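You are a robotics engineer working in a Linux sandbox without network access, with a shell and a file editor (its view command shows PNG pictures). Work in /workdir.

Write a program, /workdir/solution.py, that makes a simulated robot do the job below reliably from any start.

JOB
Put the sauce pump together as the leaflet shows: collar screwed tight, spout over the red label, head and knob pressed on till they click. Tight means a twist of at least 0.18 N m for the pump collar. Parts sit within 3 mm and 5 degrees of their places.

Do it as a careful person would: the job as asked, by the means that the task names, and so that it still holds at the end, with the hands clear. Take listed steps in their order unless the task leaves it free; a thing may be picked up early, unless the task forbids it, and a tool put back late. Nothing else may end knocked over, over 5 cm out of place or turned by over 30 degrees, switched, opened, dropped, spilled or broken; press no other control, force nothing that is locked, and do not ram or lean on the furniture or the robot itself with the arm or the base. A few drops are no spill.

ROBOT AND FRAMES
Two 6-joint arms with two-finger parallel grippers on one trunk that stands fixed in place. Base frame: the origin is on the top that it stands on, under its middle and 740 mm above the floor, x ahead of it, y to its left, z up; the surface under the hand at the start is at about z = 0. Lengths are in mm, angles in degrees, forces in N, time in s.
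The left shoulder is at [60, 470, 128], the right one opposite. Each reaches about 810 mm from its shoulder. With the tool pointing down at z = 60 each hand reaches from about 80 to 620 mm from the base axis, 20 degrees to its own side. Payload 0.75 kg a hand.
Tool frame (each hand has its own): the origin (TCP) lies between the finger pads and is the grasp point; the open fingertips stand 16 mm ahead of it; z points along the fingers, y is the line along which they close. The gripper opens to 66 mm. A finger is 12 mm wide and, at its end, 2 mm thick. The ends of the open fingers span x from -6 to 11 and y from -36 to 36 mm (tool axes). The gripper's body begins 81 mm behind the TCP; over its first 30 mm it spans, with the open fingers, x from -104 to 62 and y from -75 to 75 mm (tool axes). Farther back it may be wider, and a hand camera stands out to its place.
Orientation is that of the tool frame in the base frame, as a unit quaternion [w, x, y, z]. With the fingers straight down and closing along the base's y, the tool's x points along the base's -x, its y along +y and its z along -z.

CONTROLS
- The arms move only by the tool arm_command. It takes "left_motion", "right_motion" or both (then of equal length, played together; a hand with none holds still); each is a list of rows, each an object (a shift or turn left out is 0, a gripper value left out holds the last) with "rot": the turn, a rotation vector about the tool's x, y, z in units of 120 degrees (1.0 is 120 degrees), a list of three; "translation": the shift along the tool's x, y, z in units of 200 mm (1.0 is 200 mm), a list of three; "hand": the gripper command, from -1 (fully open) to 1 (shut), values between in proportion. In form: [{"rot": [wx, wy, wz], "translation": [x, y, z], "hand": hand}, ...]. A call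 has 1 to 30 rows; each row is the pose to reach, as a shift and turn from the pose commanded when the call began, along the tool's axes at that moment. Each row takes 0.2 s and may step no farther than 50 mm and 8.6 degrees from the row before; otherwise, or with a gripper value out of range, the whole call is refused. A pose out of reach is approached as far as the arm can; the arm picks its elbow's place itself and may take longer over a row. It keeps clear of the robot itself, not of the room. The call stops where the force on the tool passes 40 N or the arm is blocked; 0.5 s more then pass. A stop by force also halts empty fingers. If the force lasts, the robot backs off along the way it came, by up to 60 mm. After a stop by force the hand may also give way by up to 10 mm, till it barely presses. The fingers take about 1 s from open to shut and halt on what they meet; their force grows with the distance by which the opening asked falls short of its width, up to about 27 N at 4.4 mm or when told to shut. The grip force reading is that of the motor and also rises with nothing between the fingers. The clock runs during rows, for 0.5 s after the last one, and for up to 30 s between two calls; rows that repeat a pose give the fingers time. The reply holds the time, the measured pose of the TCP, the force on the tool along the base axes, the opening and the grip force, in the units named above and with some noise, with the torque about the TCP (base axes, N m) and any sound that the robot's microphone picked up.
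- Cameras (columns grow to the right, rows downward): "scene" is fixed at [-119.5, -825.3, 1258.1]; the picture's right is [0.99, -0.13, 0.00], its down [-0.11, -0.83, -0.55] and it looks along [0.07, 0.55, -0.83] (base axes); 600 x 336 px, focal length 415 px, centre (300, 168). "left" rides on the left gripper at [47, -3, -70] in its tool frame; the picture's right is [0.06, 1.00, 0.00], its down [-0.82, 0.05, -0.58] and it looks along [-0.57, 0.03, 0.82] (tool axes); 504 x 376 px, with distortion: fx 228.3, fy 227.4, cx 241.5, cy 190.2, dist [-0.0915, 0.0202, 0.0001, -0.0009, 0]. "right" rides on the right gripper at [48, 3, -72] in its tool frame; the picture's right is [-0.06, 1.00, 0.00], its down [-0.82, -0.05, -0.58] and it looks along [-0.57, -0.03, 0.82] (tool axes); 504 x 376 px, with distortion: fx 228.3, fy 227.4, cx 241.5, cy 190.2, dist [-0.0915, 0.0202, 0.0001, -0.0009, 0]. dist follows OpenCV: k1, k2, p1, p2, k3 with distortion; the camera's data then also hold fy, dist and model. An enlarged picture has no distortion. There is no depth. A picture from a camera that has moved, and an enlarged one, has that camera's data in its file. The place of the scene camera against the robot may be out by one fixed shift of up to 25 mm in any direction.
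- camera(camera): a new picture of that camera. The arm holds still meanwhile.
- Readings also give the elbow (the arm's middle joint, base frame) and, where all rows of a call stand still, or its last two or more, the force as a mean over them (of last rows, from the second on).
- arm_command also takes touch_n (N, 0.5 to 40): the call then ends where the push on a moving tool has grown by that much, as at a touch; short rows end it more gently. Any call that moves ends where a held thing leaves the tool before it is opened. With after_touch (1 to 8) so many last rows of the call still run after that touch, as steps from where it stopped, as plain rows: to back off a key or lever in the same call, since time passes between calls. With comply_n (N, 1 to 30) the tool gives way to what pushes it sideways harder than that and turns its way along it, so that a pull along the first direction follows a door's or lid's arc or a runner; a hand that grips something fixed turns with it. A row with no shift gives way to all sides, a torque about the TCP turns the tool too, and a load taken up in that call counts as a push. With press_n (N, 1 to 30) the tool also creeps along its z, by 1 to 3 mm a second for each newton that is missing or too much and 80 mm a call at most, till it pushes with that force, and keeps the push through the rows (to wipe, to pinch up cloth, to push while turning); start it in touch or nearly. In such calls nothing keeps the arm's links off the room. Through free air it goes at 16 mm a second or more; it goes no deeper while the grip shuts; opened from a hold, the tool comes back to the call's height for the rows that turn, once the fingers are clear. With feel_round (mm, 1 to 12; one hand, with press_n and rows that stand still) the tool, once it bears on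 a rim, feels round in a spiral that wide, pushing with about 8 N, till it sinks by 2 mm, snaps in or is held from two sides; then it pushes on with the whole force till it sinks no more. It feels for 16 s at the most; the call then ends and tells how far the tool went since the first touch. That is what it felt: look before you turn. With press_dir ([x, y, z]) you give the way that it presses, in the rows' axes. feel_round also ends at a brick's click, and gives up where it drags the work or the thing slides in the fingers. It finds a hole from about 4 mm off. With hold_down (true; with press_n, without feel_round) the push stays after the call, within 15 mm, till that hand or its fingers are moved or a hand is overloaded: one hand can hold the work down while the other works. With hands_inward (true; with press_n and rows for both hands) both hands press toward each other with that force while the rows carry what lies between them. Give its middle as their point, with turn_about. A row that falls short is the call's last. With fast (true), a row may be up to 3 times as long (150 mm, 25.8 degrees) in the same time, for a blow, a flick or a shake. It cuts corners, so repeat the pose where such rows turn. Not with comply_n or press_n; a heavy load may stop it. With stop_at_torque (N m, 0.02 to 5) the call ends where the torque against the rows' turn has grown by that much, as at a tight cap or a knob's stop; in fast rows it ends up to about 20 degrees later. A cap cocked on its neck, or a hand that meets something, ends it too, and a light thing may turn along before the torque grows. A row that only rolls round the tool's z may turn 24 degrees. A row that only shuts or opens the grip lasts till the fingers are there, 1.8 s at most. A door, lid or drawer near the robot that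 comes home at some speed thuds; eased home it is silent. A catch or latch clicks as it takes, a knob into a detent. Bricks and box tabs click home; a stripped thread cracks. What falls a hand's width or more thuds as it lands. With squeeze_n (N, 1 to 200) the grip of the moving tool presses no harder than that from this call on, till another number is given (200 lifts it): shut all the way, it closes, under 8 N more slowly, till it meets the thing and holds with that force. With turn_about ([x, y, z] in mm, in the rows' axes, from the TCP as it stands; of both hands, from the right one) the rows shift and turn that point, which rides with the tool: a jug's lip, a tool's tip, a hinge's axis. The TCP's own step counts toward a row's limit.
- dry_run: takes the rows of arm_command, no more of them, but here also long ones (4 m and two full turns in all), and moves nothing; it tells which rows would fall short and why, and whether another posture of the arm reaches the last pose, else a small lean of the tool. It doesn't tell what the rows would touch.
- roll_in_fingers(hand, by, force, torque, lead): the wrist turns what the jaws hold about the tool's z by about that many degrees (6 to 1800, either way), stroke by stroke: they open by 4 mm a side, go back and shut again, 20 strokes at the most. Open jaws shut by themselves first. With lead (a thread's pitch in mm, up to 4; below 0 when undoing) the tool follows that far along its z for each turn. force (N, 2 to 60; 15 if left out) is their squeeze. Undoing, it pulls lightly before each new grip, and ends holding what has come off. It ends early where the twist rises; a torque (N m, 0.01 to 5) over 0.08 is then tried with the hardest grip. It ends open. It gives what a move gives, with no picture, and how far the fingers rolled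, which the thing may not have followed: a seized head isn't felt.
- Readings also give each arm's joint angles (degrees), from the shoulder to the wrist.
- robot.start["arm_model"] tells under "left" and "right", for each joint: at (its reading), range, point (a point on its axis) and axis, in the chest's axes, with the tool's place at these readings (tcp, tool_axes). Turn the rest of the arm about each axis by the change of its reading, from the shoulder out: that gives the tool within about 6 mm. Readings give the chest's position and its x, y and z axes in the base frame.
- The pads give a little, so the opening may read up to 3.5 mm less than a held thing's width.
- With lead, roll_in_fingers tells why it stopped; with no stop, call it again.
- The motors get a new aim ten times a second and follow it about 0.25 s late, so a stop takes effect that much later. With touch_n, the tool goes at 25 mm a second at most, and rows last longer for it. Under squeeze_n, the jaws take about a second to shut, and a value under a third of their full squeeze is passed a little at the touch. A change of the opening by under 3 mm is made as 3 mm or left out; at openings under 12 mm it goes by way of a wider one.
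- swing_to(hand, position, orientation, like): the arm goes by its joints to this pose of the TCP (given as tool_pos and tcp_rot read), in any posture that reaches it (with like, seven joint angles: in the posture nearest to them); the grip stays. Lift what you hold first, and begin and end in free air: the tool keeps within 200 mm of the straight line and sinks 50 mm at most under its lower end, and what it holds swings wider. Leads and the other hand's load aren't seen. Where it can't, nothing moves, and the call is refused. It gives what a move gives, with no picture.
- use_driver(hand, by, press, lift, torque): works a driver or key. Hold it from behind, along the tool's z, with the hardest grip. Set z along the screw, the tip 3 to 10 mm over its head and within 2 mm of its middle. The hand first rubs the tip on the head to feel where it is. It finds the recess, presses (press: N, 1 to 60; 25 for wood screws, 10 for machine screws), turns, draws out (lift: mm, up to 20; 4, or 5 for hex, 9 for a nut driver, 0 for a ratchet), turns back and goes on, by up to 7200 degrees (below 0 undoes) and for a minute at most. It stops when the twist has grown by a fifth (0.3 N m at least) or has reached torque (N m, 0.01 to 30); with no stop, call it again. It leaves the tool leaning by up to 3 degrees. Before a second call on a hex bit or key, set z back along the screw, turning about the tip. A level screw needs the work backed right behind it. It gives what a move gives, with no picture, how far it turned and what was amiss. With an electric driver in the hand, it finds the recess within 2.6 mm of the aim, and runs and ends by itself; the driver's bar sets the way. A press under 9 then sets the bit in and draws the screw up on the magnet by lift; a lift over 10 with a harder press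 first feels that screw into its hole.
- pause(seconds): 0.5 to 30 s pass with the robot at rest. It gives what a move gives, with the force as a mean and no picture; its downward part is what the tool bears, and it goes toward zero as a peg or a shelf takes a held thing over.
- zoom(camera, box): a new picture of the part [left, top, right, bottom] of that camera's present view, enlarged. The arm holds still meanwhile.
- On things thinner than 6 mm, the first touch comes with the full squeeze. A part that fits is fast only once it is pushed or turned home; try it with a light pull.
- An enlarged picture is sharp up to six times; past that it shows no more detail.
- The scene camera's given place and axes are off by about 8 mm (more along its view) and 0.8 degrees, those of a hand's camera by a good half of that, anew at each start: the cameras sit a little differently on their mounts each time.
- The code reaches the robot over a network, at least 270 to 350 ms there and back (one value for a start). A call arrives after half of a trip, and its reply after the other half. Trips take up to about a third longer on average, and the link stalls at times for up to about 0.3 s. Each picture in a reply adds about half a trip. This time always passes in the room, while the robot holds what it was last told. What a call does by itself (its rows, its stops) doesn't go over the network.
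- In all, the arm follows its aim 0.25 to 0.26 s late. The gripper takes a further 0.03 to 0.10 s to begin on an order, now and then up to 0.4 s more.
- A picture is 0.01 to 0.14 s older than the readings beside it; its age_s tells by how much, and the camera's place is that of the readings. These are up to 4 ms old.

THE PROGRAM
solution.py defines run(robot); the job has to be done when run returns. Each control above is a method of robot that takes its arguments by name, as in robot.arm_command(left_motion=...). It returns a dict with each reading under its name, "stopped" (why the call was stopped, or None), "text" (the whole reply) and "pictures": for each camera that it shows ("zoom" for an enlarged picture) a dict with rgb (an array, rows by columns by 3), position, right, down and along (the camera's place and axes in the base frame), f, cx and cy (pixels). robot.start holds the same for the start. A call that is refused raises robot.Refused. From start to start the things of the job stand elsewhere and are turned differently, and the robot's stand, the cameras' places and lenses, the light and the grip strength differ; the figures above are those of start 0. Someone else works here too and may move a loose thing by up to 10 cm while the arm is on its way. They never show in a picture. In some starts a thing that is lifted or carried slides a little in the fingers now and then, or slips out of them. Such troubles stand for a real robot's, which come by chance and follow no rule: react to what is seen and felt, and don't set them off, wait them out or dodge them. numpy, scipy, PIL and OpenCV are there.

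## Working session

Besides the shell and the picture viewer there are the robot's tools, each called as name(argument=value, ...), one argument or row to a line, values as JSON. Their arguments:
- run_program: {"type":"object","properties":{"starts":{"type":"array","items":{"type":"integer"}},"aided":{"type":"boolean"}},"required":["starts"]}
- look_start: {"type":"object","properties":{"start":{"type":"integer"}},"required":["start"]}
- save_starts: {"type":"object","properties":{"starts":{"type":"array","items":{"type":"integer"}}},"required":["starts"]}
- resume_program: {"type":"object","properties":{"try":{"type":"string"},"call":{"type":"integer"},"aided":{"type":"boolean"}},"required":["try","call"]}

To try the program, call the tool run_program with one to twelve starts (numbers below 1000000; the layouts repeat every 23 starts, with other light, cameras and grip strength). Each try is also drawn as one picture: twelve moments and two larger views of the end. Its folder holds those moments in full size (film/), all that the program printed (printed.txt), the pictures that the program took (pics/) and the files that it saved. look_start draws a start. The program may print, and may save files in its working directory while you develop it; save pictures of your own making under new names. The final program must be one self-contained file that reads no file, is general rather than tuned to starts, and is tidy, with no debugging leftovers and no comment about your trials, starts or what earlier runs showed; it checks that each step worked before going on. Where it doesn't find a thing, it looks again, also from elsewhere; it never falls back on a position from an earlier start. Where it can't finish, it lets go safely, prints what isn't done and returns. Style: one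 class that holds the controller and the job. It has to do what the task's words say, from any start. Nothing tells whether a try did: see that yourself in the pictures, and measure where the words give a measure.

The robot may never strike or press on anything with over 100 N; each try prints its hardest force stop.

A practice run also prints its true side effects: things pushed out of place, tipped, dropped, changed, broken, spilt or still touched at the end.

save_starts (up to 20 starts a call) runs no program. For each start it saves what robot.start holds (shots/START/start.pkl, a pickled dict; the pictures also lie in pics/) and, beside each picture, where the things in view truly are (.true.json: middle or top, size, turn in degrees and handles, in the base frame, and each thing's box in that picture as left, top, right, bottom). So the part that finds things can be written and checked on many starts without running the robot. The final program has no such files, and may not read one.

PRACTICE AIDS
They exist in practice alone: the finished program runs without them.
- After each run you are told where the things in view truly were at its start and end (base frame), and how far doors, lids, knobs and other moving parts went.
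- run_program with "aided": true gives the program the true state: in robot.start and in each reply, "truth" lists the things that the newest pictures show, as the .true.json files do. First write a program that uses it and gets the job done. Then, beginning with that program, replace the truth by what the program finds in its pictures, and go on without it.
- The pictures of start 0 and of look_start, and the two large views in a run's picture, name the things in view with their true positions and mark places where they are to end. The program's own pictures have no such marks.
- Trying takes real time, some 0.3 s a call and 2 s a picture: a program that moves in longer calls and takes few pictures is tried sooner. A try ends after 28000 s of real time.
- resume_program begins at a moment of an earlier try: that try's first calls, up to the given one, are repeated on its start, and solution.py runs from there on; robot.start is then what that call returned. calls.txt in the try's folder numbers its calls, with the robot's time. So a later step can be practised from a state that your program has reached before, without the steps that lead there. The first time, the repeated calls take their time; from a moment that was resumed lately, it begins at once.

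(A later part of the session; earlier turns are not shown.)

```bash
cd /workdir && cat src/n_looking.py
```

```text
    # ------------------------------------------------------------ looking

    def eye(self, camera, q, errors=None):
        """Where a camera truly is, that of a hand when its joints read q."""
        if camera == 'scene':
            return nudged(camera_pose(self.lenses[camera]), self.scene_error if errors is None else errors)
        arm = self.arms[camera]
        return true_pose(arm, q, arm.errors if errors is None else errors) @ arm.mount

    def view_of(self, camera, picture):
        q = self.arms[camera].q if camera in HANDS else None
        view = make_view(picture, self.eye(camera, q))
        view.camera, view.q = camera, q
        if camera in HANDS:
            view.tool = self.tool(camera)
            view.screens = [(fingers(self.arms[camera].gap), view.tool)]
        return view

    def look(self, camera, points=None, margin=15):
        """A view from a camera: the whole, or enlarged round these points if it can show them."""
        if points is None:
            return self.view_of(camera, self.robot.camera(camera=camera)['pictures'][camera])
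        lens = self.lenses[camera]
        local = apply(inv(self.eye(camera, camera in HANDS and self.arms[camera].q)), points)
        flat = local[:, :2] / np.maximum(local[:, 2:], 10)
        square = np.minimum((flat ** 2).sum(1, keepdims=True), 2)
        flat = flat * np.polyval([*lens.get('dist', [0, 0])[1::-1], 1], square)
        size = np.array(lens['rgb'].shape[1::-1])
        half = lens['f'] * (np.ptp(flat, axis=0) / 2 + margin / max(local[:, 2].min(), 10))
        half = size * np.clip((half / size).max(), 1 / 12, 1 / 2)
        middle = lens['f'] * (flat.min(0) + flat.max(0)) / 2 + [lens['cx'], lens['cy']]
        middle = np.clip(middle, half, size - half)
        box = np.r_[middle - half, middle + half].tolist()
        return self.view_of(camera, self.robot.zoom(camera=camera, box=box)['pictures']['zoom'])

    def vantage(self, hand, point, distance, facing, lean, roll=0):
        """The tool's pose that has the point this far from its camera, clear of the fingers."""
        ahead = self.arms[hand].mount[:3, 3] + distance * apply(turn(-20 * Y), Z)
        return tool_pose(point, facing, lean, roll) @ shift(-ahead)

    def screens(self, *but):
        return [([piece for piece in PARTS[name].shape if piece is not MAT], T)
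                for name, T in self.poses().items() if name not in but]

    def examine(self, camera, name, T, spread, wide=None, ignoring=()):
        """Fits a part, thought to be near T, to an enlarged picture; farther off only if that is clearly better."""
        thing = PARTS[name]
        view = self.look(camera, apply(T, thing.hull), 10 + 2 * norm(spread[0]))
        view.screens = view.screens + self.screens(name, *ignoring) + [(ROBOT[:2], np.eye(4))]
        fits = []
        for phase, (steps, handicap) in itertools.product(
                thing.phases, ((spread, 0), (3 * spread if wide is None else wide, 0.06))):
            fit = fit_pose(view, thing.shape, T @ turn(Z * phase), steps)
            inner = body_points(view, thing, fit.pose)
            fit.view, fit.pose, fit.score = view, fit.pose @ turn(-Z * phase), fit.seen - handicap
            fit.belief = fit.score * looks_like(view, thing, inner) if fit.count > 30 and len(inner) > 8 else 0
            fits.append(fit)
        fit = max(fits, key=lambda fit: fit.score)
        self.note(name, fit, T)
        return fit

    def examine_loose(self, camera, name, T, doubt):
        """Examines a part that rests about so far from T: level, or else propped on something."""
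        thing = PARTS[name]
        middle = shift(apply(T, thing.middle))
        tall = thing.middle[2] * T[2, 2] > 25
        tilts, lean = (0.4, 0.4, doubt * (name != 'ball')), 4 if tall else min(30, 600 / thing.radius)
        fit = self.examine(camera, name, T, spread_in(middle, [doubt, doubt, 0.8], tilts, T),
                           spread_in(middle, [2 * doubt, 2 * doubt, 3], np.multiply(tilts, [lean, lean, 2]), T))
        if camera == 'scene':
            ray = fit.pose[:3, 3] - fit.view.pose[:3, 3]
            fit.pose = shift(-ray * np.clip(self.height_over_floor(name, fit.pose), -12, 12) / ray[2]) @ fit.pose
        return fit

    def outlook_from(self, hand, tool, *ignoring):
        """What a hand's camera would have before it with the tool at that pose, without the picture."""
        arm, lens = self.arms[hand], self.lenses[hand]
        screens = [(fingers(arm.gap), tool), (ROBOT[:2], np.eye(4))] + self.screens(arm.held, *ignoring)
        if arm.held:
            screens.append((PARTS[arm.held].shape, tool @ arm.hold))
        return SimpleNamespace(pose=tool @ arm.mount, f=lens['f'], centre=np.array([lens['cx'], lens['cy']]),
                               size=np.array(lens['rgb'].shape[1::-1]), screens=screens)

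    def shown(self, hand, tool, name, axes=2):
        """How well, along its worst of so many base axes, a hand's camera would place a part from there."""
        edges = edges_seen(self.outlook_from(hand, tool, name), PARTS[name].shape, self.places[name])
        slopes = np.einsum('ni,nij->nj', edges.normals, edges.motion)[:, :axes]
        return abs(np.linalg.eigvalsh(slopes.T * np.maximum(edges.weights, 0) @ slopes)[0]) ** 0.25

    def stand_off(self, point, distance, worth, leans=(-20, 0, 20, 40)):
        """Takes the hand that is best for it to look at a point; worth rates a hand and its pose."""
        options = []
        for hand, lean, facing in itertools.product(HANDS, leans, range(0, 360, 30)):
            T = self.vantage(hand, point, distance, facing, lean)
            ease = self.ease(hand, [T])
            if ease > 0.3 and self.free(hand, T, self.obstacles(), OPENING, 25) == 1:
                way = np.abs(readings_for(self.arms[hand], T) - self.arms[hand].q) @ [1, 1, 1, 0.3, 0.3, 0.3]
                options.append((worth(hand, T) * ease ** 0.2 / (1 + way / 600) * self.whim(), hand, T))
        for _, hand, T in sorted(options, key=lambda option: -option[0]):
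            if self.reaches(hand, T):
                self.go(hand, T)
                self.set_gap(hand, OPENING)
                return hand
        return self.stand_off(point, distance + 60, worth) if distance < 400 else None

    def look_closely(self, name, *also, axes=2, leans=(-20, 0, 20, 40)):
        """Takes a hand to where its camera shows a part, and maybe some others, well."""
        thing = PARTS[name]
        point = apply(self.places[name], thing.middle)
        point[2] = max(point[2], PARTS['cylinder'].entry) if name in self.mounted and name != 'lid' else point[2]
        hand = self.stand_off(point, 135 + thing.radius, lambda hand, T: self.shown(hand, T, name, axes) * np.prod(
            [self.shown(hand, T, other_name) ** 0.5 for other_name in also]), leans)
        if not hand:
            raise Trouble(f'no hand can look at the {name}')
        return hand

    # ------------------------------------------------------------ finding the parts

    def floor(self, points, name=None):
        """The height at which a part would rest at these points: on the table, a board, a peg or the lid."""
        heights = np.zeros(len(points))
        for base in {'board', 'mat', 'lid'} & {*BASES, *self.mounted} & {*self.places}:
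            top = PARTS[base].shape[0]
            under = within(top, apply(inv(self.places[base]), points) * [1, 1, 0] + Z * (top.low + 1))
            heights[under] = np.maximum(heights[under], self.places[base][2, 3] + top.profile[:, 1].max())
        for perch in apply(self.places['board'], PERCHES) if name == 'ball' else ():
            heights[norm((points - perch)[:, :2], axis=1) < 6] = perch[2]
        return heights

    def height_over_floor(self, name, T):
        points = apply(T, PARTS[name].middle * [[1, 1, 0]] if name == 'ball' else PARTS[name].hull)
        return (points[:, 2] - self.floor(points, name)).min()

    def known_bodies(self, view, but):
        """Clouds of points for the robot and all that is known to stand on the table and boards."""
        clouds = [apply(T, piece.points) for shape, T in [(ROBOT, np.eye(4)), *self.screens(but)]
                  for piece in shape]
        star = np.vstack([np.eye(3), -np.eye(3)])
        for hand, arm in self.arms.items():
            links = arm_balls(arm, arm.q)
            for balls in (links[:-2], links[-2:], moved_balls(self.tool(hand), hand_balls(arm.gap)))[:2 + (hand != view.camera)]:
                clouds.append((balls[:, None, :3] + balls[:, None, 3:] * star).reshape(-1, 3))
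        return clouds

    def sift(self, view, name, middle, half):
        """The best guesses, with their scores, for each way that a part may rest in a square of the table."""
        thing = PARTS[name]
        grain = norm(middle - view.pose[:3, 3]) / view.f
        explain(view, self.known_bodies(view, name), grain)
        guesses = []
        for rest in thing.rests + thing.fallen * (name in self.dropped):
            period = thing.period if abs(rest[2, 2]) > 0.9 else 360
            step = max(2.5 * grain, thing.radius / (9 if period else 20))
            steps = np.arange(-half, half + step, step)
            spots = middle + np.array(np.meshgrid(steps, steps, 0)).reshape(3, -1).T
            spots[:, 2] = self.floor(spots, name) * (name in STEPS)
            centres = spots + apply(rest, thing.middle)
            free = on_table(spots) & in_frame(view, project(view, centres))
            free &= (view.calm[cells_of(view, centres)] < 0.5 * thing.radius + 4) | (spots[:, 2] > BOARD)
            free[free] = distances(centres[free], self.obstacles(name, 'board'), 6) > 5
            if free.any():
                yaws = np.linspace(0, period, int(np.radians(period) * thing.radius / 2 / step) + 1, endpoint=False)
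                found = [guess for yaw in yaws for guess in scan(view, thing, shift(middle) @ turn(Z * yaw) @ rest,
                                                                 spots[free] - middle, step, period / len(yaws) / 2)]
                middles = [apply(T, thing.middle) for _, T in found]
                guesses += [found[k] for k in distinct([score for score, _ in found], middles, thing.radius, 3)]
        view.nearness.clear()
        return guesses

    def square_view(self, camera, middle, half):
        """An enlarged view of a square of the table."""
        top = self.floor(middle + half * np.array(list(itertools.product((-1, 0, 1), (-1, 0, 1), [0])))).max() + 60
        view = self.look(camera, middle + list(itertools.product((-half, half), (-half, half), (0, top))), half / 4)
        view.square = middle, half
        return view

    def pick_out(self, name, views, tries=3):
        """Fits of the best guesses at a part in these views of squares that are worth a closer look, best first."""
        guesses = [(score - 0.12 * (norm(T[:2, 3] - self.last_place(name)[:2]) / 500) ** 2, T)
                   for view in views for score, T in self.sift(view, name, *view.square)]
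        fits = []
        for score, T in sorted(guesses, key=lambda guess: -guess[0])[:tries]:
            if score > 0.2 * PARTS[name].shiny and not any(fit.belief > CERTAIN for fit in fits):
                fits.append(self.examine_loose(views[0].camera, name, T, 3))
        return sorted((fit for fit in fits if fit.belief > 0.28), key=lambda fit: -fit.belief)[:3]

    def last_place(self, name):
        return self.last_seen.get(name, self.places['board' if name in ON_BOARD else 'crock'][:3, 3]) * [1, 1, 0]

    def can_rest(self, name, T):
        """Whether a loose part can be at T: on what is under it, and where nothing else is."""
        points = apply(T, PARTS[name].inside)
        taken = any(norm((points.mean(0) - apply(P, PARTS[n].inside.mean(0)))[:2]) < 14
                    for n, P in self.places.items() if n in STEPS[1:] and n != name)
        return (abs(self.height_over_floor(name, T)) < 14 and not taken
                and distances(points, self.obstacles(name, 'board', 'mat'), 5).min() > -4)

    def confirm(self, name, T):
        """Whether a hand's camera shows the part near T. If so, its place is noted."""
        if not self.can_rest(name, T):
            return False
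        self.places[name] = T
        try:
            hand = self.look_closely(name, axes=3, leans=(0, 20, 40))
        except Trouble:
            return False
        finally:
            del self.places[name]
        fits = [self.examine_loose(hand, name, T, 4)]
        if fits[0].belief < CERTAIN:
            fits += self.pick_out(name, [self.square_view(hand, apply(T, PARTS[name].middle) * [1, 1, 0], 35)], 2)
        fit = max(fits, key=lambda fit: fit.belief * self.can_rest(name, fit.pose))
        if fit.belief > FOUND and self.can_rest(name, fit.pose):
            self.places[name] = fit.pose
        return name in self.places

    def find_from_afar(self, names):
        """Looks for parts with the scene camera, and with a hand's where that leaves a doubt.

        Tells for each of the table's spots how well a part could have been overlooked there."""
        for hand in HANDS:
            self.rest(hand)
        views = [self.square_view('scene', middle, TILE / 2) for middle in TILES]
        doubtful = {}
        for name in names:
            doubtful[name] = self.pick_out(name, views, 8)
            if doubtful[name] and doubtful[name][0].belief > CERTAIN and self.can_rest(name, doubtful[name][0].pose):
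                self.places[name] = doubtful.pop(name)[0].pose
        for name, fits in doubtful.items():
            any(self.confirm(name, fit.pose) for fit in fits)
        odds = np.full(len(SPOTS), 0.1)
        for view in views:
            middle, half = view.square
            grain = norm(middle - view.pose[:3, 3]) / view.f
            explain(view, self.known_bodies(view, None), grain)
            odd = cv2.GaussianBlur((texture_of(view, middle) & view.unknown).astype(np.float32), (0, 0), 6 / grain)
            shown = (np.abs(SPOTS - middle).max(1) <= half) & in_frame(view, project(view, SPOTS))
            cells = cells_of(view, SPOTS[shown] + 12 * Z)
            odds[shown] = 0.004 + cv2.dilate(odd, np.ones((int(20 / grain),) * 2))[cells] ** 2 + 0.1 * ~view.unknown[cells]
        return odds

    def find(self, names, looks=10):
        """Looks all over the table for these parts: from afar, then with the hands where the odds are best."""
        def missing():
            return [name for name in SEARCH_ORDER if name in names and name not in self.places]

        def in_sight(hand, tool):
            view = self.outlook_from(hand, tool)
            return unhidden(view, spots[square], view.screens)

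        odds = self.find_from_afar(missing())
        spots = SPOTS + np.outer(self.floor(SPOTS) + 12, Z)
        odds *= distances(spots, self.obstacles('board'), 5) > 0
        odds *= ~within(PARTS['crock'].shape[0], apply(inv(self.places['crock']), spots * [1, 1, 0] + 3 * Z)) | (spots[:, 2] > 100)
        squares = cdist(SPOTS, SPOTS, 'chebyshev') <= 60
        for _ in range(looks):
            if not missing():
                break
            chances = odds * sum(1 / (1 + (norm(SPOTS - self.last_place(name), axis=1) / 150) ** 3) for name in missing())
            best = np.argmax(squares @ chances)
            square = squares[best]
            hand = self.stand_off(spots[best], 240, lambda hand, T: 1e-9 + chances[square] @ in_sight(hand, T) * (2 - T[2, 2]))
            odds[square] *= np.where(in_sight(hand, self.tool(hand)), 0.05, 0.4) if hand else 0
            print('look', SPOTS[best], hand, missing(), file=LOG)
            if hand:
                view = self.square_view(hand, SPOTS[best], 70)
                for name, fits in [(name, self.pick_out(name, [view])) for name in missing()]:
                    any(self.confirm(name, fit.pose) for fit in fits if fit.belief > SURE)

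    def find_bases_again(self):
        """Looks for the boards and the pump round where they stood."""
        for hand in HANDS:
            self.rest(hand)
        for name in ('board', 'mat', 'lid' if self.mounted else 'crock'):
            T, fits = self.places[name], []
            for step in itertools.product((0, -65, 65), (0, -65, 65), [0]):
                if not any(fit.belief > CERTAIN for fit in fits):
                    fits.append(self.examine('scene', name, shift(step) @ T, spread_of([20, 20, 0.5], [0.3, 0.3, 8]),
                                             ignoring=STEPS))
            fit = max(fits, key=lambda fit: fit.belief)
            step = gap_between(T, fit.pose) * [1, 1, 0, 0, 0, 1]
            if fit.belief > FOUND and norm(step) > 6:
                print('MOVED', name, step, file=LOG)
                if name in ('crock', 'lid'):
                    self.move_pump(step, T[:3, 3])
                else:
                    self.places[name] = nudged(T, step)

    def find_label(self, views):
        """Turns the crock's axes so that its red label is on the side of -y."""
        spots = np.array([(x, -56.5, z) for x in range(-30, 31, 6) for z in range(30, 95, 6)], float)
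        for attempt in range(3):
            sides = [self.places['crock'] @ turn(Z * yaw) for yaw in (0, 180)]
            reds = [max([0] + [np.mean(in_frame(view, project(view, apply(T, spots)))
                                       * (colours_of(view)[cells_of(view, apply(T, spots))] == RED))
                               for view in views if unit(apply(inv(T), view.pose[:3, 3]) - spots[0])[1] < -0.15])
                    for T in sides]
            print('label', np.round(reds, 2), file=LOG)
            if max(reds) > 0.15 + 2 * min(reds):
                self.places['crock'] = sides[np.argmax(reds)]
                return
            T = sides[attempt % 2]
            hand = self.stand_off(apply(T, spots.mean(0)), 250, lambda hand, P: 1 + P[:3, 2] @ T[:3, 1])
            views = views + [self.look(hand or 'scene')]
        raise Trouble('the red label is not to be seen')

    # ------------------------------------------------------------ calibration

    def find_base(self, view, name):
        """Finds one of the big things in a view of the scene camera, and tells its fit."""
        guesses = [guess for middle in TILES - 110 * X * (name == 'leaflet')
                   for guess in self.sift(view, name, middle, TILE / 2)
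                   if all(norm((guess[1] - T)[:2, 3]) > 120 for n, T in self.places.items() if n in BASES and n != name)]
        fits = []
        for _, T in sorted(guesses, key=lambda guess: -guess[0])[:10]:
            if len(fits) < 3 or max(fit.belief for fit in fits) < 0.7:
                fits.append(self.examine('scene', name, T, spread_of(9, [1, 1, 4])))
        print(name, np.round([f.belief for f in fits], 2), file=LOG)
        fit = max(fits, key=lambda fit: fit.belief)
        if fit.belief < FOUND:
            raise Trouble(f'the {name} is nowhere to be seen')
        self.places[name] = grounded(fit)
        return fit

    def survey_postures(self, hand, count=8):
        """Postures, as unlike as may be, from which the hand's camera sees the boards or the crock."""
        arm, rng, options = self.arms[hand], np.random.default_rng(0), []
        obstacles = self.obstacles()
        for name in BASES * 150:
            point = self.places[name][:3, 3]
            facing, lean, roll = rng.uniform([-70, -20, -150], [70, 40, 150])
            T = self.vantage(hand, point, rng.uniform(300, 430), heading(point - arm.shoulder) + facing, lean, roll)
            q = joints_for(arm, T)
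            if (joint_margin(q) > 8 and 190 < T[2, 3] < 350 and -5 < q[0] * arm.side * np.sign(-arm.shoulder[1]) < 150
                    and self.room(hand, q, obstacles, enough=60) > 55):
                options.append(q)
        chosen = options[:1]
        scaled = np.array(options) / np.std(options, axis=0)
        while len(chosen) < count:
            chosen.append(options[cdist(scaled, chosen / np.std(options, axis=0)).min(1).argmax()])
        return sorted(chosen, key=lambda q: q[5])

    def adjust(self, sightings):
        """Finds the errors of the arms and the scene camera that best agree with these sightings."""
        sizes = np.r_[ARM_ERRORS, ARM_ERRORS, SCENE_ERRORS, [50, 50, 5] * len(BASES)]
        views = {id(view): view for view, _, _ in sightings}
        terms = []
        for view, name, fit in sightings:
            shake = spread_of(0.3, 0.07, fit.pose[:3, 3] - view.pose[:3, 3]) * (1 if view.camera in HANDS else 0.3)
            terms.append((id(view), name, inv(view.pose) @ fit.pose,
                          inv(np.linalg.cholesky(fit.cover + shake @ shake.T))))

        def unpack(p):
            *errors, moves = np.split(p * sizes, np.cumsum([len(ARM_ERRORS)] * 2 + [6]))
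            return (dict(zip((*HANDS, 'scene'), errors)),
                    {name: nudged(self.places[name], np.array([x, y, 0, 0, 0, yaw]))
                     for name, (x, y, yaw) in zip(BASES, moves.reshape(-1, 3))})

        @functools.lru_cache(maxsize=500)
        def eye(key, errors):
            return self.eye(views[key].camera, views[key].q, np.array(errors))

        def misfits(p):
            errors, places = unpack(p)
            return np.concatenate([p] + [
                weigh @ gap_between(eye(key, tuple(errors[views[key].camera])) @ local, places[name])
                for key, name, local, weigh in terms])

        p = np.zeros(len(sizes))
        for scale in (30, 2):
            p = least_squares(misfits, p, loss='cauchy', f_scale=scale, max_nfev=6).x
        print('adjust', np.round(norm(misfits(p)[len(p):].reshape(-1, 6), axis=1), 1), '\n', np.round(p, 1), file=LOG)
        errors, places = unpack(p)
        self.scene_error = errors['scene']
        for hand, arm in self.arms.items():
            arm.errors = errors[hand]
        self.places.update(places)

    def calibrate(self):
        """Learns where the cameras truly sit and how far the arms are from their readings."""
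        for hand, arm in self.arms.items():
            view = self.look(hand)
            view.pose, view.screens = arm.mount, []
            arm.mount = inv(fit_pose(view, fingers(arm.gap), np.eye(4), spread_of(5, 0.5)).pose) @ arm.mount
            self.travel(hand, HOME)
        scene, views = self.look('scene'), []
        from_afar = [(fit.view, name, fit) for name in BASES for fit in [self.find_base(scene, name)]]
        leaflet = self.find_base(scene, 'leaflet')
        for hand in HANDS:
            for q in self.survey_postures(hand):
                self.travel(hand, q)
                views.append(self.look(hand))
            self.travel(hand, HOME)
        for shifts, turns in ((14, 3.5), (3, 0.7)):
            sightings = list(from_afar)
            for view in views:
                view.pose = self.eye(view.camera, view.q)
                sightings += self.sight_bases(view, shifts, turns)
            self.adjust(sightings)
        self.places['leaflet'] = grounded(leaflet, self.eye('scene', None) @ inv(leaflet.view.pose))
        return views + [self.look('scene', apply(self.places['crock'], PARTS['crock'].hull))]

    def sight_bases(self, view, shifts, turns):
        """Fits the boards and the crock to a hand's view: first all as one, then each by itself."""
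        eye, arm = view.pose[:3, 3], self.arms[view.camera]
        screens = [(fingers(arm.gap), view.pose @ inv(arm.mount)), (ROBOT[:2], np.eye(4))]
        view.screens = screens
        T = shift(on_level(view, view.centre, 0))
        near = [name for name in BASES if norm(self.places[name][:3, 3] - eye) < 650]
        if not near:
            return []
        whole = [piece for name in near for piece in placed(PARTS[name].shape, inv(T) @ self.places[name])]
        spread = spread_of(shifts, turns, T[:3, 3] - eye)
        guess = search_pose(view, whole, search_pose(view, whole, T, spread), spread * 0.3)
        moved = refine_pose([view], whole, T, spread * 5, guess, (4, 4, 3, 3)).pose @ inv(T)
        sightings = []
        for name in near:
            view.screens = screens + [(PARTS[n].shape, moved @ self.places[n]) for n in near if n != name]
            fit = refine_pose([view], PARTS[name].shape, moved @ self.places[name], spread_of(15, 5), reaches=(3, 2, 2))
            if fit.seen > 0.4 and fit.count > 40:
                sightings.append((view, name, fit))
        print(view.camera, [(n, round(float(f.seen), 2), f.count) for _, n, f in sightings], file=LOG)
        view.maps, view.nearness = {}, {}
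        return sightings
```

```bash
cd /workdir && cat src/d_vision.py src/e_arm.py
```

```text
# ---------------------------------------------------------------- pictures

BINS = 8


def make_view(picture, pose):
    """A picture without distortion, taken from that pose (x right, y down, z along)."""
    rgb, f, cx, cy = picture['rgb'], picture['f'], picture['cx'], picture['cy']
    if 'dist' in picture:
        lens = np.array([[f, 0, cx], [0, picture['fy'], cy], [0, 0, 1]])
        rgb = cv2.undistort(rgb, lens, np.array(picture['dist']), None,
                            np.array([[f, 0, cx], [0, f, cy], [0, 0, 1]]))
    smooth = cv2.GaussianBlur(rgb.astype(np.float32), (0, 0), 1.0)
    slopes = np.dstack([cv2.Scharr(smooth, -1, 1, 0), cv2.Scharr(smooth, -1, 0, 1)]) / 32
    steepness = norm(slopes, axis=2)
    return SimpleNamespace(rgb=rgb, pose=pose, f=f, centre=np.array([cx, cy]) - 0.5, slopes=slopes.astype(np.float16),
                           size=np.array(rgb.shape[1::-1]), maps={}, nearness={}, screens=[], steepness=steepness,
                           grain=max(0.5, np.percentile(steepness, 40)))


def project(view, points):
    local = apply(inv(view.pose), points)
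    return view.centre + view.f * local[..., :2] / np.maximum(local[..., 2:], 1)


def in_frame(view, pixels, margin=3):
    return ((pixels > margin) & (pixels < view.size - 1 - margin)).all(-1)


def sight(view, pixels):
    """The directions in which these pixels look."""
    flat = (np.asarray(pixels, float) - view.centre) / view.f
    return np.concatenate([flat, np.ones_like(flat[..., :1])], -1) @ view.pose[:3, :3].T


def on_level(view, pixels, height):
    rays = sight(view, pixels)
    return view.pose[:3, 3] + rays * (height - view.pose[2, 3]) / rays[..., 2:]


def sample(image, pixels):
    pixels = pixels.astype(np.float32)
    return cv2.remap(image, pixels[..., 0], pixels[..., 1], cv2.INTER_LINEAR,
                     borderMode=cv2.BORDER_REPLICATE)


def edge_strength(view, slopes, normals):
    """From 0 to 1: how clearly these colour slopes show an edge with these normals."""
    across = slopes[..., :3] * normals[..., :1] + slopes[..., 3:] * normals[..., 1:]
    across = np.einsum('...i,...i', across, across)
    whole = np.einsum('...i,...i', slopes, slopes) + 1e-6
    return across / (across + np.float32(2.5 * view.grain) ** 2) * (across / whole) ** 3, across


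def edge_maps(view, reach, dense=False):
    """For each of some directions, from 0 to 255: how near a pixel lies to such edges, or how dense they are."""
    key = reach | 1, dense
    if 'edges' not in view.maps:
        angles = np.arange(BINS) * np.pi / BINS
        normals = np.c_[np.cos(angles), np.sin(angles)].astype(np.float32)
        slopes = view.slopes.astype(np.float32)
        view.maps['edges'] = [(255 * edge_strength(view, slopes, n)[0]).astype(np.uint8) for n in normals]
    if key not in view.nearness:
        patch = np.ones((reach | 1, reach | 1), np.uint8)
        view.nearness[key] = np.array([cv2.blur(m if dense else cv2.dilate(cv2.blur(m, (3, 3)), patch), patch.shape)
                                       for m in view.maps['edges']])
    return view.nearness[key]


def unhidden(view, points, screens):
    """Which of these points lie in the picture and behind none of the (shape, pose) screens."""
    eye = view.pose[:3, 3]
    keep = in_frame(view, project(view, points)) & ((points - eye) @ view.pose[:3, 2] > 10)
    for shape, T in screens:
        for piece in shape:
            keep[keep] = ~hidden(piece, apply(inv(T), points[keep]), apply(inv(T), eye))
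    return keep


def edges_seen(view, shape, T, pitch=5):
    """The edge points of a shape at pose T that the view shows, about pitch pixels apart."""
    eye = view.pose[:3, 3]
    spacing = pitch * norm(T[:3, 3] - eye) / view.f
    rows = np.vstack([piece_edges(piece, apply(inv(T), eye), spacing) for piece in shape])
    points = apply(T, rows[:, :3])
    keep = unhidden(view, points, [(shape, T)] + view.screens)
    rows, points = rows[keep], points[keep]
    pixels = project(view, points)
    along = project(view, points + 0.05 * rows[:, 3:6] @ T[:3, :3].T) - pixels
    along /= norm(along, axis=1, keepdims=True) + 1e-12
    moves = [np.tile(axis, (len(points), 1)) for axis in np.eye(3)]
    moves += [np.radians(np.cross(axis, points - T[:3, 3])) for axis in np.eye(3)]
    motion = np.stack([(project(view, points + 0.01 * m) - pixels) * 100 for m in moves], -1)
    return SimpleNamespace(pixels=pixels, along=along, normals=along[:, ::-1] * [1, -1],
                           weights=rows[:, 6], motion=motion, points=points)


def draw_from(edges, count, rng):
    """Some of the edge points, drawn by their weights, with their shares and the bins of their directions."""
    sizes = np.abs(edges.weights)
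    pick = np.searchsorted(np.cumsum(sizes), (rng.permutation(count) + 0.5) * sizes.sum() / count)
    signs = np.sign(edges.weights[pick])
    bins = np.round(np.arctan2(*edges.normals[pick].T[::-1]) * BINS / np.pi).astype(int) % BINS
    return pick, signs / max(1, (signs > 0).sum()), bins


def search_pose(view, shape, T, spread):
    """The pose near T whose edges lie best on the picture's; spread's columns are likely steps."""
    edges = edges_seen(view, shape, T)
    if len(edges.pixels) < 12:
        return T
    rng = np.random.default_rng(0)
    pick, weights, bins = draw_from(edges, 160, rng)
    pixels = edges.pixels[pick]
    motion = (edges.motion[pick] @ spread).reshape(2 * len(pick), -1)
    _, sizes, ways = np.linalg.svd(motion / np.sqrt(len(pick)), full_matrices=False)
    motion = (motion @ ways.T).astype(np.float32)
    reach = 2
    while np.prod(np.maximum(1, 3 * sizes / reach)) > 5000:
        reach *= 2
    guesses = rng.normal(size=(5000, len(sizes))) * 1.2
    for reach in [reach >> k for k in range(reach.bit_length())] + [1]:
        at = pixels + 0.5 + (guesses.astype(np.float32) @ motion.T).reshape(len(guesses), -1, 2)
        at = np.clip(at, 0, view.size - 1).astype(np.int32)
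        scores = edge_maps(view, reach)[bins, at[..., 1], at[..., 0]] @ weights / 255
        best = guesses[np.argsort(0.008 * (guesses ** 2).sum(1) - scores)[:80]]
        scatter = np.minimum(0.6, 0.4 * reach / (sizes + 1e-6))
        guesses = np.vstack([best, np.repeat(best, 25, 0) + rng.normal(size=(2000, len(sizes))) * scatter])
    return nudged(T, spread @ ways.T @ guesses[0])


def match_edges(view, edges, reach):
    """How far off, in pixels, the picture shows each edge point, and how clearly."""
    steps = np.arange(-2 * reach - 1, 2 * reach + 2) / 2
    across = edges.pixels[:, None] + steps[:, None] * edges.normals[:, None]
    spots = [across + k * edges.along[:, None] for k in (-2, 0, 2)]
    slopes = np.dstack([sum(sample(part, s) for s in spots) / 3
                        for part in (view.slopes[..., :3].astype(np.float32), view.slopes[..., 3:].astype(np.float32))])
    strength, power = edge_strength(view, slopes, edges.normals[:, None])
    size = np.sqrt(power)
    peak = (size[:, 1:-1] >= size[:, :-2]) & (size[:, 1:-1] > size[:, 2:])
    worth = peak * strength[:, 1:-1] * size[:, 1:-1] ** 0.3 * np.exp(-(steps[1:-1] / reach) ** 2)
    row, k = np.arange(len(size)), worth.argmax(1) + 1
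    left, middle, right = size[row, k - 1], size[row, k], size[row, k + 1]
    fine = np.clip((right - left) / np.maximum(2 * (2 * middle - left - right), 1e-6), -0.5, 0.5)
    return steps[k] + fine / 2, strength[row, k] * (worth.max(1) > 0)


def refine_pose(views, shape, T, spread, guess=None, reaches=(4, 3, 2, 2)):
    """Pulls the shape's edges on to those of the views. T and spread tell what was known before.

    The fit holds the pose, the share of the edges that was seen, and the pose's covariance."""
    pose = T if guess is None else guess
    state = np.linalg.lstsq(spread, gap_between(T, pose), rcond=None)[0]
    fit = SimpleNamespace(pose=pose, seen=0.0, count=0, cover=spread @ spread.T)
    for reach in reaches:
        found = [(edges, *match_edges(view, edges, reach)) for view in views
                 for edges in [edges_seen(view, shape, fit.pose)] if len(edges.pixels)]
        if sum(len(offs) for _, offs, _ in found) < 12:
            return fit
        slope = np.vstack([np.einsum('ni,nij->nj', e.normals, e.motion) for e, _, _ in found]) @ spread
        weights = np.concatenate([e.weights for e, _, _ in found])
        offs, clear = (np.concatenate([f[k] for f in found]) for k in (1, 2))
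        step = np.zeros(len(state))
        for scale in (reach, reach / 2, reach / 3, reach / 3):
            trust = np.maximum(weights, 0) * clear / (1 + ((offs - slope @ step) / scale) ** 2) ** 2 / 4
            normal = slope.T @ (slope * trust[:, None]) + np.eye(len(state))
            step = np.linalg.solve(normal, slope.T @ (trust * offs) - state)
        state = state + step
        near = np.exp(-((offs - slope @ step) / 1.5) ** 2)
        fit = SimpleNamespace(pose=nudged(fit.pose, spread @ step), count=len(offs),
                              seen=clear * near @ weights / max(1, weights[weights > 0].sum()),
                              cover=spread @ inv(normal) @ spread.T)
    return fit


def fit_pose(view, shape, T, spread):
    guess = search_pose(view, shape, T, spread)
    if norm(gap_between(T, guess)) > 6:
        guess = search_pose(view, shape, guess, 0.4 * spread)
    return refine_pose([view], shape, T, spread, guess)


def grounded(fit, correction=np.eye(4)):
    """The pose, level on the table, that looks most like a fit; correction is that of its camera's pose."""
    eye, T = (correction @ fit.view.pose)[:3, 3], correction @ fit.pose
    foot = eye + (T[:3, 3] - eye) * eye[2] / (eye[2] - T[2, 3])
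    return shift(foot) @ turn(Z * heading(T[:3, 0]))


def spread_of(shifts, turns, lever=(0, 0, 0)):
    """Independent likely steps along and about the base axes, of a point that far from the pivot."""
    sizes = np.r_[np.broadcast_to(shifts, 3), np.broadcast_to(turns, 3)]
    steps = np.eye(6)
    steps[:3, 3:] = np.radians(np.cross(np.eye(3), lever)).T
    return (steps * sizes)[:, sizes > 0]


def spread_in(frame, shifts, turns, T):
    """Likely steps of a part at T along the axes of a frame, and about them."""
    return np.kron(np.eye(2), frame[:3, :3]) @ spread_of(shifts, turns, apply(inv(frame), T[:3, 3]))


def colours_of(view):
    """The colour class of each pixel."""
    if 'colours' not in view.maps:
        r, g, b = cv2.split(cv2.blur(view.rgb, (3, 3)).astype(np.float32) + 6)
        tests = {BLUE: (b > 1.55 * r) & (b > 1.2 * g), RED: (r > 1.8 * g) & (r > 1.8 * b),
                 YELLOW: (g > 1.7 * b) & (r > 1.7 * b), BLACK: r + g + b < 280}
        view.maps['colours'] = np.select(list(tests.values()), list(tests), PALE).astype(np.uint8)
    return view.maps['colours']


def texture_of(view, point):
    """Which pixels show fine detail, as on a coil or a mirror ball, at the scale of things at that point."""
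    if 'texture' not in view.maps:
        scale = view.f / norm(point - view.pose[:3, 3])
        grey = np.log(view.rgb.mean(2, dtype=np.float32) + 30)
        fine = np.abs(cv2.GaussianBlur(grey, (0, 0), 0.6 * scale) - cv2.GaussianBlur(grey, (0, 0), 1.5 * scale))
        view.maps['texture'] = cv2.GaussianBlur(fine, (0, 0), scale) > 0.025
    return view.maps['texture']


def cells_of(view, points):
    """Rows and columns of the pixels that show these points, or of the nearest at the border."""
    at = np.clip(project(view, points) + 0.5, 0, view.size - 1).astype(np.int32)
    return at[..., 1], at[..., 0]


def explain(view, clouds, grain):
    """Marks the outlines of these clouds of points as known, and maps how far a pixel is from any edge.

    grain is the size of a pixel on the table."""
    known = np.zeros(view.size[::-1], np.uint8)
    for points in clouds:
        ahead = points[(points - view.pose[:3, 3]) @ view.pose[:3, 2] > 20]
        if len(ahead) > 2:
            cv2.fillConvexPoly(known, cv2.convexHull(np.round(project(view, ahead)).astype(np.int32)), 1)
    view.unknown = cv2.dilate(known, np.ones((5, 5), np.uint8)) == 0
    busy = cv2.medianBlur(((view.steepness > 4 * view.grain) & view.unknown).astype(np.uint8), 3)
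    view.calm = cv2.distanceTransform(1 - busy, cv2.DIST_L2, 3) * grain


def looks_like(view, part, points):
    """From 0 to 1: whether enough of these points on a part (last axis but one) have its colours and texture."""
    cells = cells_of(view, points)
    match = np.minimum(1, np.isin(np.arange(PALE + 1), part.colours)[colours_of(view)[cells]].mean(-1) / part.share)
    if part.shiny:
        match *= np.minimum(1, texture_of(view, points.reshape(-1, 3).mean(0))[cells].mean(-1) / 0.8) ** 2
    return match


def body_points(view, part, T):
    """Points inside a part's main piece at pose T that nothing else hides."""
    points = apply(T, part.inside)
    return points[unhidden(view, points, view.screens)]


def distinct(scores, points, apart, count):
    """The indices of the best scores whose points lie that far from those of all better ones."""
    chosen = []
    for k in np.argsort(np.negative(scores)):
        if len(chosen) < count and all(norm(points[k] - points[j]) > apart for j in chosen):
            chosen.append(k)
    return chosen


def scan(view, part, T, offsets, step, twist):
    """The scores and poses with which a part shows best, shifted from T by about one of the offsets.

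    The offsets lie step apart; the part may also be turned by up to twist about the vertical.
    Edges that belong to known things count less, and so do those where edges are everywhere."""
    edges = edges_seen(view, part.shape, T)
    inner = body_points(view, part, T)
    if len(edges.pixels) < 12 or len(inner) < 8:
        return []
    rng = np.random.default_rng(0)
    pick, weights, bins = draw_from(edges, 96, rng)
    middle = apply(T, part.middle)
    points = edges.points[pick]
    swirl = np.radians(np.cross(Z, points - middle))

    def rate(moves, count, reach):
        shifts = moves[:, None, :3] + moves[:, None, 3:] * swirl[:count]
        cells = cells_of(view, points[:count] + shifts)
        near, dense = (edge_maps(view, *kind)[(bins[:count], *cells)] / 255 for kind in ([reach], [21, True]))
        scores = ((near - dense) * (0.5 + 0.5 * view.unknown[cells])) @ np.maximum(weights[:count], -1.0 * (reach < 3))
        body = inner[:count // 2] + moves[:, None, :3]
        return (scores + 0.2 * part.shiny * view.unknown[cells_of(view, body)].mean(1)) * looks_like(view, part, body)

    reach = int(1.2 * step * view.f / norm(middle - view.pose[:3, 3]))
    coarse = np.c_[offsets, np.zeros(len(offsets))]
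    coarse = coarse[np.argsort(-rate(coarse, 24, reach))[:200]]
    scores = rate(coarse, 96, reach)
    guesses = []
    for k in distinct(scores, coarse, 4 * step, 1 + 2 * part.shiny):
        moves = coarse[np.argsort(-scores)[:12]] if not guesses else coarse[[k] * 6]
        for copies, scatter, reach, keep in ((50, 0.6, 2, 6), (40, 0.2, 1, 1)):
            moves = np.repeat(moves, copies, 0)
            moves += rng.normal(size=moves.shape) * [step, step, 0, twist] * scatter
            fine = rate(moves, 96, reach)
            moves = moves[np.argsort(-fine)[:keep]]
        guesses.append((fine.max(), nudged(T, np.r_[moves[0, :3], 0, 0, moves[0, 3]], middle)))
    return guesses

# ---------------------------------------------------------------- the arm

UPPER_ARM, FOREARM, WRIST = np.array([59.55, 0, 300]), 300.0, 200.0
LOWEST = np.array([-172, -100, 8, -172, 12, -172])
HIGHEST = np.array([172, 67, 170, 172, 122, 172])
FINGERS_DOWN = np.diag([-1.0, 1, -1, 1])
OPENING = 66.0
PAD = np.array([3.5, 0, 9])
# How far each joint's aim must lead it: by friction, by friction per N m and by give per N m.
FRICTION = np.array([0.30, 0.26, 0.26, 0.10, 0.12, 0.27])
LOAD_FRICTION = np.array([0, 0.062, 0.062, 0.05, 0.05, 0])
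GIVE = np.array([0, 0.2, 0.18, 0.7, 0.7, 0.7])
# The likely size of the arm's errors: joint zeros, bending per N m, its foot and its tool.
ARM_ERRORS = np.r_[2, 1, 1, 4, 3, 3, 0, 0.08, 0.1, 0.5, 0.5, 0, [1.5] * 3, [0.2] * 3, [2] * 3, [1] * 3]


def small_pose(step):
    return shift(step[:3]) @ turn(step[3:])


def link_poses(arm, q):
    """The poses of waist, upper arm, forearm, its roll, wrist and tool at joint angles q."""
    links = [(arm.shoulder, Z * arm.side), (0 * Z, Y), (UPPER_ARM, Y),
             (Z * FOREARM, Z * arm.side), (0 * Z, Y), (Z * WRIST, Z * arm.side)]
    return list(itertools.accumulate((small_pose(np.r_[offset, axis * angle])
                                      for (offset, axis), angle in zip(links, q)), np.matmul))


def joints_for(arm, T):
    """The joint angles, elbow up, that put the tool at T. An arm too short ends up stretched."""
    wrist = apply(T, -Z * WRIST) - arm.shoulder
    upper, crank = norm(UPPER_ARM), np.degrees(np.arctan2(UPPER_ARM[0], UPPER_ARM[2]))
    bend = np.arccos(np.clip((wrist @ wrist - upper ** 2 - FOREARM ** 2) / (2 * upper * FOREARM), -1, 1))
    rise = np.arctan2(norm(wrist[:2]), wrist[2]) - np.arctan2(FOREARM * np.sin(bend),
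                                                              upper + FOREARM * np.cos(bend))
    waist, rise, bend = heading(wrist), np.degrees(rise), np.degrees(bend)
    M = inv(turn(Z * waist) @ turn(Y * (rise + bend))) @ T
    roll, pitch, spin = heading(M[:2, 2]), angle_between(Z, M[:3, 2]), heading([-M[2, 0], M[2, 1]])
    return np.array([arm.side * waist, rise - crank, bend + crank, arm.side * roll, pitch, arm.side * spin])


def joint_loads(arm, q):
    """The torque of the arm's weight on each joint, in N m."""
    links = link_poses(arm, q)
    weights = [(1, 7.8, apply(links[1], UPPER_ARM / 2)), (2, 6.9, apply(links[2], Z * FOREARM / 2)),
               (5, 6.9, apply(links[5], [-15, 0, -110]))]
    axes = [links[k][:3, 1] if k in (1, 2, 4) else links[k][:3, 2] * arm.side for k in range(6)]
    moments = [sum(weight * (middle - links[k][:3, 3]) for link, weight, middle in weights if link >= k)
               for k in range(6)]
    return np.array([m[0] * a[1] - m[1] * a[0] for m, a in zip(moments, axes)]) / 1000


def friction_at(arm, q):
    return FRICTION + LOAD_FRICTION * np.abs(joint_loads(arm, q))


def true_pose(arm, q, errors):
    """Where the tool truly is when the joints read q."""
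    tool = link_poses(arm, q + errors[:6] + errors[6:12] * joint_loads(arm, q))[-1]
    return nudged(tool, errors[12:18], arm.shoulder) @ small_pose(errors[18:])


def readings_for(arm, T):
    """What the joints read when the tool is truly at T."""
    flange = nudged(T @ inv(small_pose(arm.errors[18:])), -arm.errors[12:18], arm.shoulder)
    q = joints_for(arm, flange) - arm.errors[:6]
    return q - arm.errors[6:12] * joint_loads(arm, q)


def joint_margin(q):
    """The degrees left to the nearest end of a joint's useful range; a straight elbow counts."""
    return min((q - LOWEST).min(), (HIGHEST - q).min(), q[2] - 24)


def tool_pose(point, facing, lean=0, roll=0):
    """The tool at a point, its fingers leaning from straight down toward the heading it faces."""
    return shift(point) @ turn(Z * facing) @ turn(-Y * lean) @ FINGERS_DOWN @ turn(Z * roll)


@functools.lru_cache(maxsize=None)
def grip_pose(azimuth, lean, height, shallow):
    """The tool's pose, in a part's axes, with its pads on the part's axis at a height."""
    return tool_pose(Z * height, azimuth, lean) @ shift(-PAD - Z * shallow)


def finger_corners(side, gap):
    tip = itertools.product((-1.3, 8.7), (0, 1.9), [16])
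    root = itertools.product((-23.5, 20.3), (6.2, 30.3), [-45])
    return np.array([(x, side * (y + gap / 2), z) for x, y, z in (*tip, *root)])


def fingers(gap):
    return [block(finger_corners(side, gap)) for side in (-1, 1)]


@functools.lru_cache
def hand_balls(gap):
    """Rows of middle and radius of balls, in tool axes, that together stand for the hand."""
    balls = [(52, 0, -76, 17), (-78, 0, -112, 31), (-45, 0, -120, 20)]
    balls += [(0, 0, z, 38) for z in (-130, -165, -200)]
    balls += [(x, y, -98, 17) for x in (-9, 9) for y in range(-60, 61, 20)]
    for side in (-1, 1):
        tip, root = np.split(finger_corners(side, gap), 2)
        for share in (0, 0.07, 0.15, 0.27, 0.42, 0.6, 0.8):
            ring = tip + share * (root - tip)
            balls += [(*p, 0) for p in (*ring, *(ring[:2] + ring[2:]) / 2)]
        balls += [(x, side * (gap / 2 + 16), z, 13) for x in (-12, 12) for z in (-48, -70)]
    return np.array(balls, float)


def arm_balls(arm, q):
    links = link_poses(arm, q)
    fore = [(*apply(links[2], Z * FOREARM * share), 34) for share in np.linspace(0, 0.88, 7)]
    upper = [(*apply(links[1], UPPER_ARM * share), 34) for share in (0.5, 0.75)]
    return np.array(fore + upper)


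def moved_balls(T, balls):
    return np.c_[apply(T, balls[:, :3]), balls[:, 3]]


def apart(balls, others):
    return (cdist(balls[:, :3], others[:, :3]) - balls[:, 3:] - others[:, 3]).min()


def distances(points, obstacles, enough):
    """How far each point is from the nearest of the (shape, pose) obstacles, up to enough."""
    least = np.array(np.broadcast_to(enough, len(points)), float)
    for shape, T in obstacles:
        local = apply(inv(T), points)
        for piece in shape:
            near = norm(local - piece.middle, axis=1) - piece.radius < least
            if near.any():
                least[near] = np.minimum(least[near], distance_to(piece, local[near]))
    return least


def clearance(balls, obstacles, enough):
    """The least distance from the balls to the table top and the obstacles, up to enough."""
    points, radii = balls[:, :3], balls[:, 3]
    return (distances(points, obstacles, np.minimum(points[:, 2], enough + radii)) - radii).min()
```

```bash
cd /workdir && cat dev/dbg.py tmp/xa.py dev/build.py dev/l.sh tmp/ed.py; cat dev/lib.py; cat tmp/g1.py
```

```text
import pickle,time
np.set_printoptions(precision=2,suppress=True,linewidth=170)
TRUE={'crock':'sauce crock','lid':'crock lid','cylinder':'pump cylinder','ball':'valve ball','spring':'pump spring','piston':'pump piston','ring':'portion ring','collar':'pump collar','head':'spout head','knob':'pump knob','board':'blue peg board'}
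def P(*a): print(*a,file=LOG)
class Spy:
    def __init__(s,robot): s.r=robot; s.start=robot.start; s.Refused=robot.Refused; s.truth={}; s.note(robot.start); s.last=None; s.n=0
    def note(s,r):
        if 'truth' in r:
            t=r['truth']; t=t if isinstance(t,list) else t['things']
            s.truth.update({a['name']:a for a in t})
    def __getattr__(s,k):
        def f(**kw):
            s.n+=1; r=getattr(s.r,k)(**kw); s.note(r); s.last=r; return r
        return f
    def pose(s,n):
        t=s.truth.get(TRUE.get(n))
        return t and shift([*t['centre'][:2],t['foot_top_z'][0]])@turn(Z*t['yaw'])
def slim(view): return dict(rgb=view.rgb,f=view.f,cx=view.centre[0]+.5,cy=view.centre[1]+.5,pose=view.pose,camera=view.camera,tool=getattr(view,'tool',None))
import os,glob
def dump_state(J,tag):
    d={k:v for k,v in J.__dict__.items() if k not in('robot','sightings','note','note2','stage','tiles')}
    pickle.dump((d,J.robot.truth,J.robot.n),open(f'state_{tag}.pkl','wb')); P('STATE',tag,'call',J.robot.n)
def load_state(robot,path):
    J=PumpJob.__new__(PumpJob); d,truth,n=pickle.load(open(path,'rb')); J.__dict__.update(d); J.robot=robot; robot.truth={**truth,**robot.truth}; robot.n=n; return J
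def drawfit(view,shape,T,col=(0,255,0),im=None):
    im=view.rgb[...,::-1].copy() if im is None else im
    e=edges_seen(view,shape,T,pitch=7)
    for p,a in zip(e.pixels,e.along): cv2.line(im,tuple(((p-a)*16).astype(int)),tuple(((p+a)*16).astype(int)),col,1,cv2.LINE_AA,4)
    return im
def watch(J):
    os.makedirs('fits',exist_ok=True); k=[0]
    def note(name,fit,T):
        k[0]+=1; v=fit.view; im=drawfit(v,PARTS[name].shape,fit.pose); tag=f'{J.robot.n:04d}_{k[0]:03d}_{name}'
        cv2.putText(im,f'{tag} {fit.score:.2f}',(4,18),0,0.6,(0,255,255),2); cv2.imwrite(f'fits/{tag}.jpg',im)
        t=J.robot.truth.get(TRUE.get(name)); m=apply(fit.pose,PARTS[name].middle)
        P('  fit',J.robot.n,name,v.camera,'%.2f/%.2f'%(fit.score,fit.belief),fit.count,'moved',np.r_[m-apply(T,PARTS[name].middle),gap_between(T,fit.pose)[3:]].round(1),'tilt %.1f'%angle_between(Z,fit.pose[:3,2]),*(('vs truth',(m-t['centre']).round(1),t['tilt']) if t else ()))
        if getattr(J,'keep',0): pickle.dump((dict(slim(v),gap=J.arms[v.camera].gap if v.camera in HANDS else 0),name,T,fit.pose,J.poses(),t),open(f'fits/{tag}.pkl','wb'))
    J.note=note; J.note2=lambda hand,T,tag: st(J,hand,T,tag)
def tr(J,*names):
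    for n in names:
        t=J.robot.truth.get(TRUE[n]); P('  TRUE',n,t and (t['centre'],t['foot_top_z'],t['yaw'],t['tilt']))
def st(J,hand,T=None,tag=''):
    r=J.reply; P('  st',tag,J.robot.n,'lag',gap_between(T,J.tool(hand)).round(1) if T is not None else '', 'F',r.get(hand+'_mean force') or r[hand+'_ft_force'],'M',r[hand+'_wrist_torque'],'gap',r[hand+'_finger_gap'],r['stopped'] or '',[l for l in r['text'].splitlines() if 'sound' in l.lower() or 'heard' in l.lower()])


def harness(robot,state=None,keep=0,fn=None):
    import traceback
    robot=Spy(robot); J=load_state(robot,state) if state else PumpJob(robot); watch(J); J.keep=keep
    if state: J.dropped=getattr(J,'dropped',set()); J.take_in(dict(robot.start,text='')) if 'left_tool_pos' in robot.start else 0
    def stage(tag):
        P('cpu %.0f mem %d'%(time.process_time(),__import__('resource').getrusage(0).ru_maxrss>>10)); dump_state(J,f'{robot.n}_{tag}')
        if tag in TRUE: tr(J,tag,'crock')
        if tag=='survey' and robot.truth:
            off=J.places['crock'][:3,3]-robot.pose('crock')[:3,3]; P('off',off,'yaw',wrap(heading(J.places['crock'][:3,0])-robot.truth[TRUE['crock']]['yaw']))
            for n in ('board',*STEPS):
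                t=robot.truth.get(TRUE[n])
                if t: P('  ERR',n,t['centre'],t['tilt'],(apply(J.places[n],PARTS[n].middle)-t['centre']-off).round(1) if n in J.places else None, round(angle_between(Z,J.places[n][:3,2])) if n in J.places else '')
    J.stage=stage
    def resume(J):
        first=0 if J.step is None else STEPS.index(J.step)+('trouble' not in state)
        for name in STEPS[first:]:
            if not J.attempt(J.fit_in,name): break
        J.attempt(J.clear_away)
    try: (fn or (resume if state else PumpJob.run))(J); P('END')
    except Exception: P('CRASH',traceback.format_exc()[-1500:]); dump_state(J,'crash')
def run(robot): harness(robot,keep=1)
import glob,sys,re
def source(): return ''.join(open(f).read() for f in sorted(glob.glob('/workdir/src/*.py')))
def final():
    keep=[l for l in source().splitlines() if not re.search(r'file=LOG|# dev$|self\.(note|note2|stage)\(',l)]
    return '\n'.join(keep)+'\n\n\ndef run(robot):\n    PumpJob(robot).run()\n'
if __name__=='__main__':
    if sys.argv[1:]==['final']: s=final()
    else:
        s=source()
        for f in sys.argv[1:]: s+='\n'+open(f).read()
    compile(s,'solution.py','exec'); open('/workdir/solution.py','w').write(s); print(len(s.splitlines()),'lines')
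#!/bin/bash
# l.sh rundir [from-pattern]  : compact log
f=/workdir/runs/$1/log.txt
awk -v p="${2:-STATE .*survey}" '$0~p{on=1} on' $f | cut -c1-${W:-170}
import sys
def rep(f,a,b,n=1):
    p='/workdir/src/'+f+'.py'; s=open(p).read()
    assert s.count(a)>=1 and (n==0 or s.count(a)==n),(f,a[:70],s.count(a))
    open(p,'w').write(s.replace(a,b))
def cut(f,a,b,new):
    """replace from the start of a up to (not including) b"""
    p='/workdir/src/'+f+'.py'; s=open(p).read()
    i=s.index(a); j=len(s) if b is None else s.index(b,i+1)
    open(p,'w').write(s[:i]+new+s[j:])
import glob,pickle,sys; sys.path.insert(0,"/workdir/dev")
import build; _s=build.source().replace("open('log.txt', 'w', buffering=1)",'sys.stdout'); open('/tmp/all.py','w').write(_s); exec(compile(_s,'/tmp/all.py','exec'))
sys.path.insert(0,'/workdir'); from tools_mont import mont
np.set_printoptions(precision=2,suppress=True,linewidth=160)
def picpose(p):
    T=np.eye(4); R=np.array([p['right'],p['down'],p['along']]).T; u,_,v=np.linalg.svd(R); T[:3,:3]=u@v; T[:3,3]=p['position']; return T
def viewof(p): return make_view(p,picpose(p))
def draw(view,items,k=1,dots=False):
    im=cv2.resize(view.rgb[...,::-1].copy(),None,fx=k,fy=k,interpolation=cv2.INTER_CUBIC)
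    for shape,T,col in items:
        e=edges_seen(view,shape,T,pitch=5)
        for p,a in zip(e.pixels,e.along):
            p=(p+0.5)*k-0.5
            cv2.line(im,tuple(((p-a)*16).astype(int)),tuple(((p+a)*16).astype(int)),col,1,cv2.LINE_AA,4)
    return im
def readpose(r,h):
    q=r[h+'_tcp_rot']; T=np.eye(4); T[:3,:3]=Rotation.from_quat([*q[1:],q[0]]).as_matrix(); T[:3,3]=r[h+'_tool_pos']; return T
def truthpose(t,foot=True):
    return shift([*t['centre'][:2],t['foot_top_z'][0] if foot else t['centre'][2]])@turn(Z*t['yaw'])
def unslim(d):
    v=make_view(dict(rgb=d['rgb'],f=d['f'],cx=d['cx'],cy=d['cy']),d['pose']); v.camera=d['camera']; v.tool=d.get('tool')
    if v.tool is not None: v.screens=[(fingers(d.get('gap',66)),v.tool)]
    return v
TRUE={'crock':'sauce crock','lid':'crock lid','cylinder':'pump cylinder','ball':'valve ball','spring':'pump spring','piston':'pump piston','ring':'portion ring','collar':'pump collar','head':'spout head','knob':'pump knob','board':'blue peg board'}
def offline(path):
    J=PumpJob.__new__(PumpJob); d,truth,n=pickle.load(open(path,'rb')); J.__dict__.update(d); J.truth=truth; J.dropped=getattr(J,'dropped',set())
    for a in J.arms.values(): a.q=HOME.copy(); a.gap=66
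    return J
import sys,time; sys.path.insert(0,'dev')
from lib import *
J=offline('runs/029_start37/state_336_spring.pkl')
J.reaches=lambda *a:True
J.clear_spots=lambda n: np.array([[120,-140,0.],[300,-100,0],[200,-100,0]])
def show(g): return g and (g.hand,g.kind,g.azimuth,round(g.worth,2))
for name,st in (('knob','707_head'),('collar','379_piston')):
    J.places.update(offline(f'runs/029_start37/state_{st}.pkl').places); J.mounted=list(STEPS[:STEPS.index(name)])
    base=J.places[name].copy()
    for k,rest in enumerate(PARTS[name].rests+PARTS[name].fallen):
        J.places[name]=shift([*base[:2,3],J.floor(base[None,:3,3])[0]])@turn(Z*70)@rest
        for it in range(3):
            t=time.time(); g=J.choose_grip(name); print(name,k,it,'direct',show(g),round(time.time()-t))
            if g: break
            t=time.time(); g=J.choose_grip_to_shift(name); print('   shift',show(g),round(time.time()-t))
            if not g: break
            del J.places[name]
            w,T=J.resting_place(g.hand,name,inv(g.pose),g.width+10,J.clear_spots(name)); print('   to',round(w,2),T[:3,3],T[2,2].round(1)); J.places[name]=T
    J.places[name]=base
```

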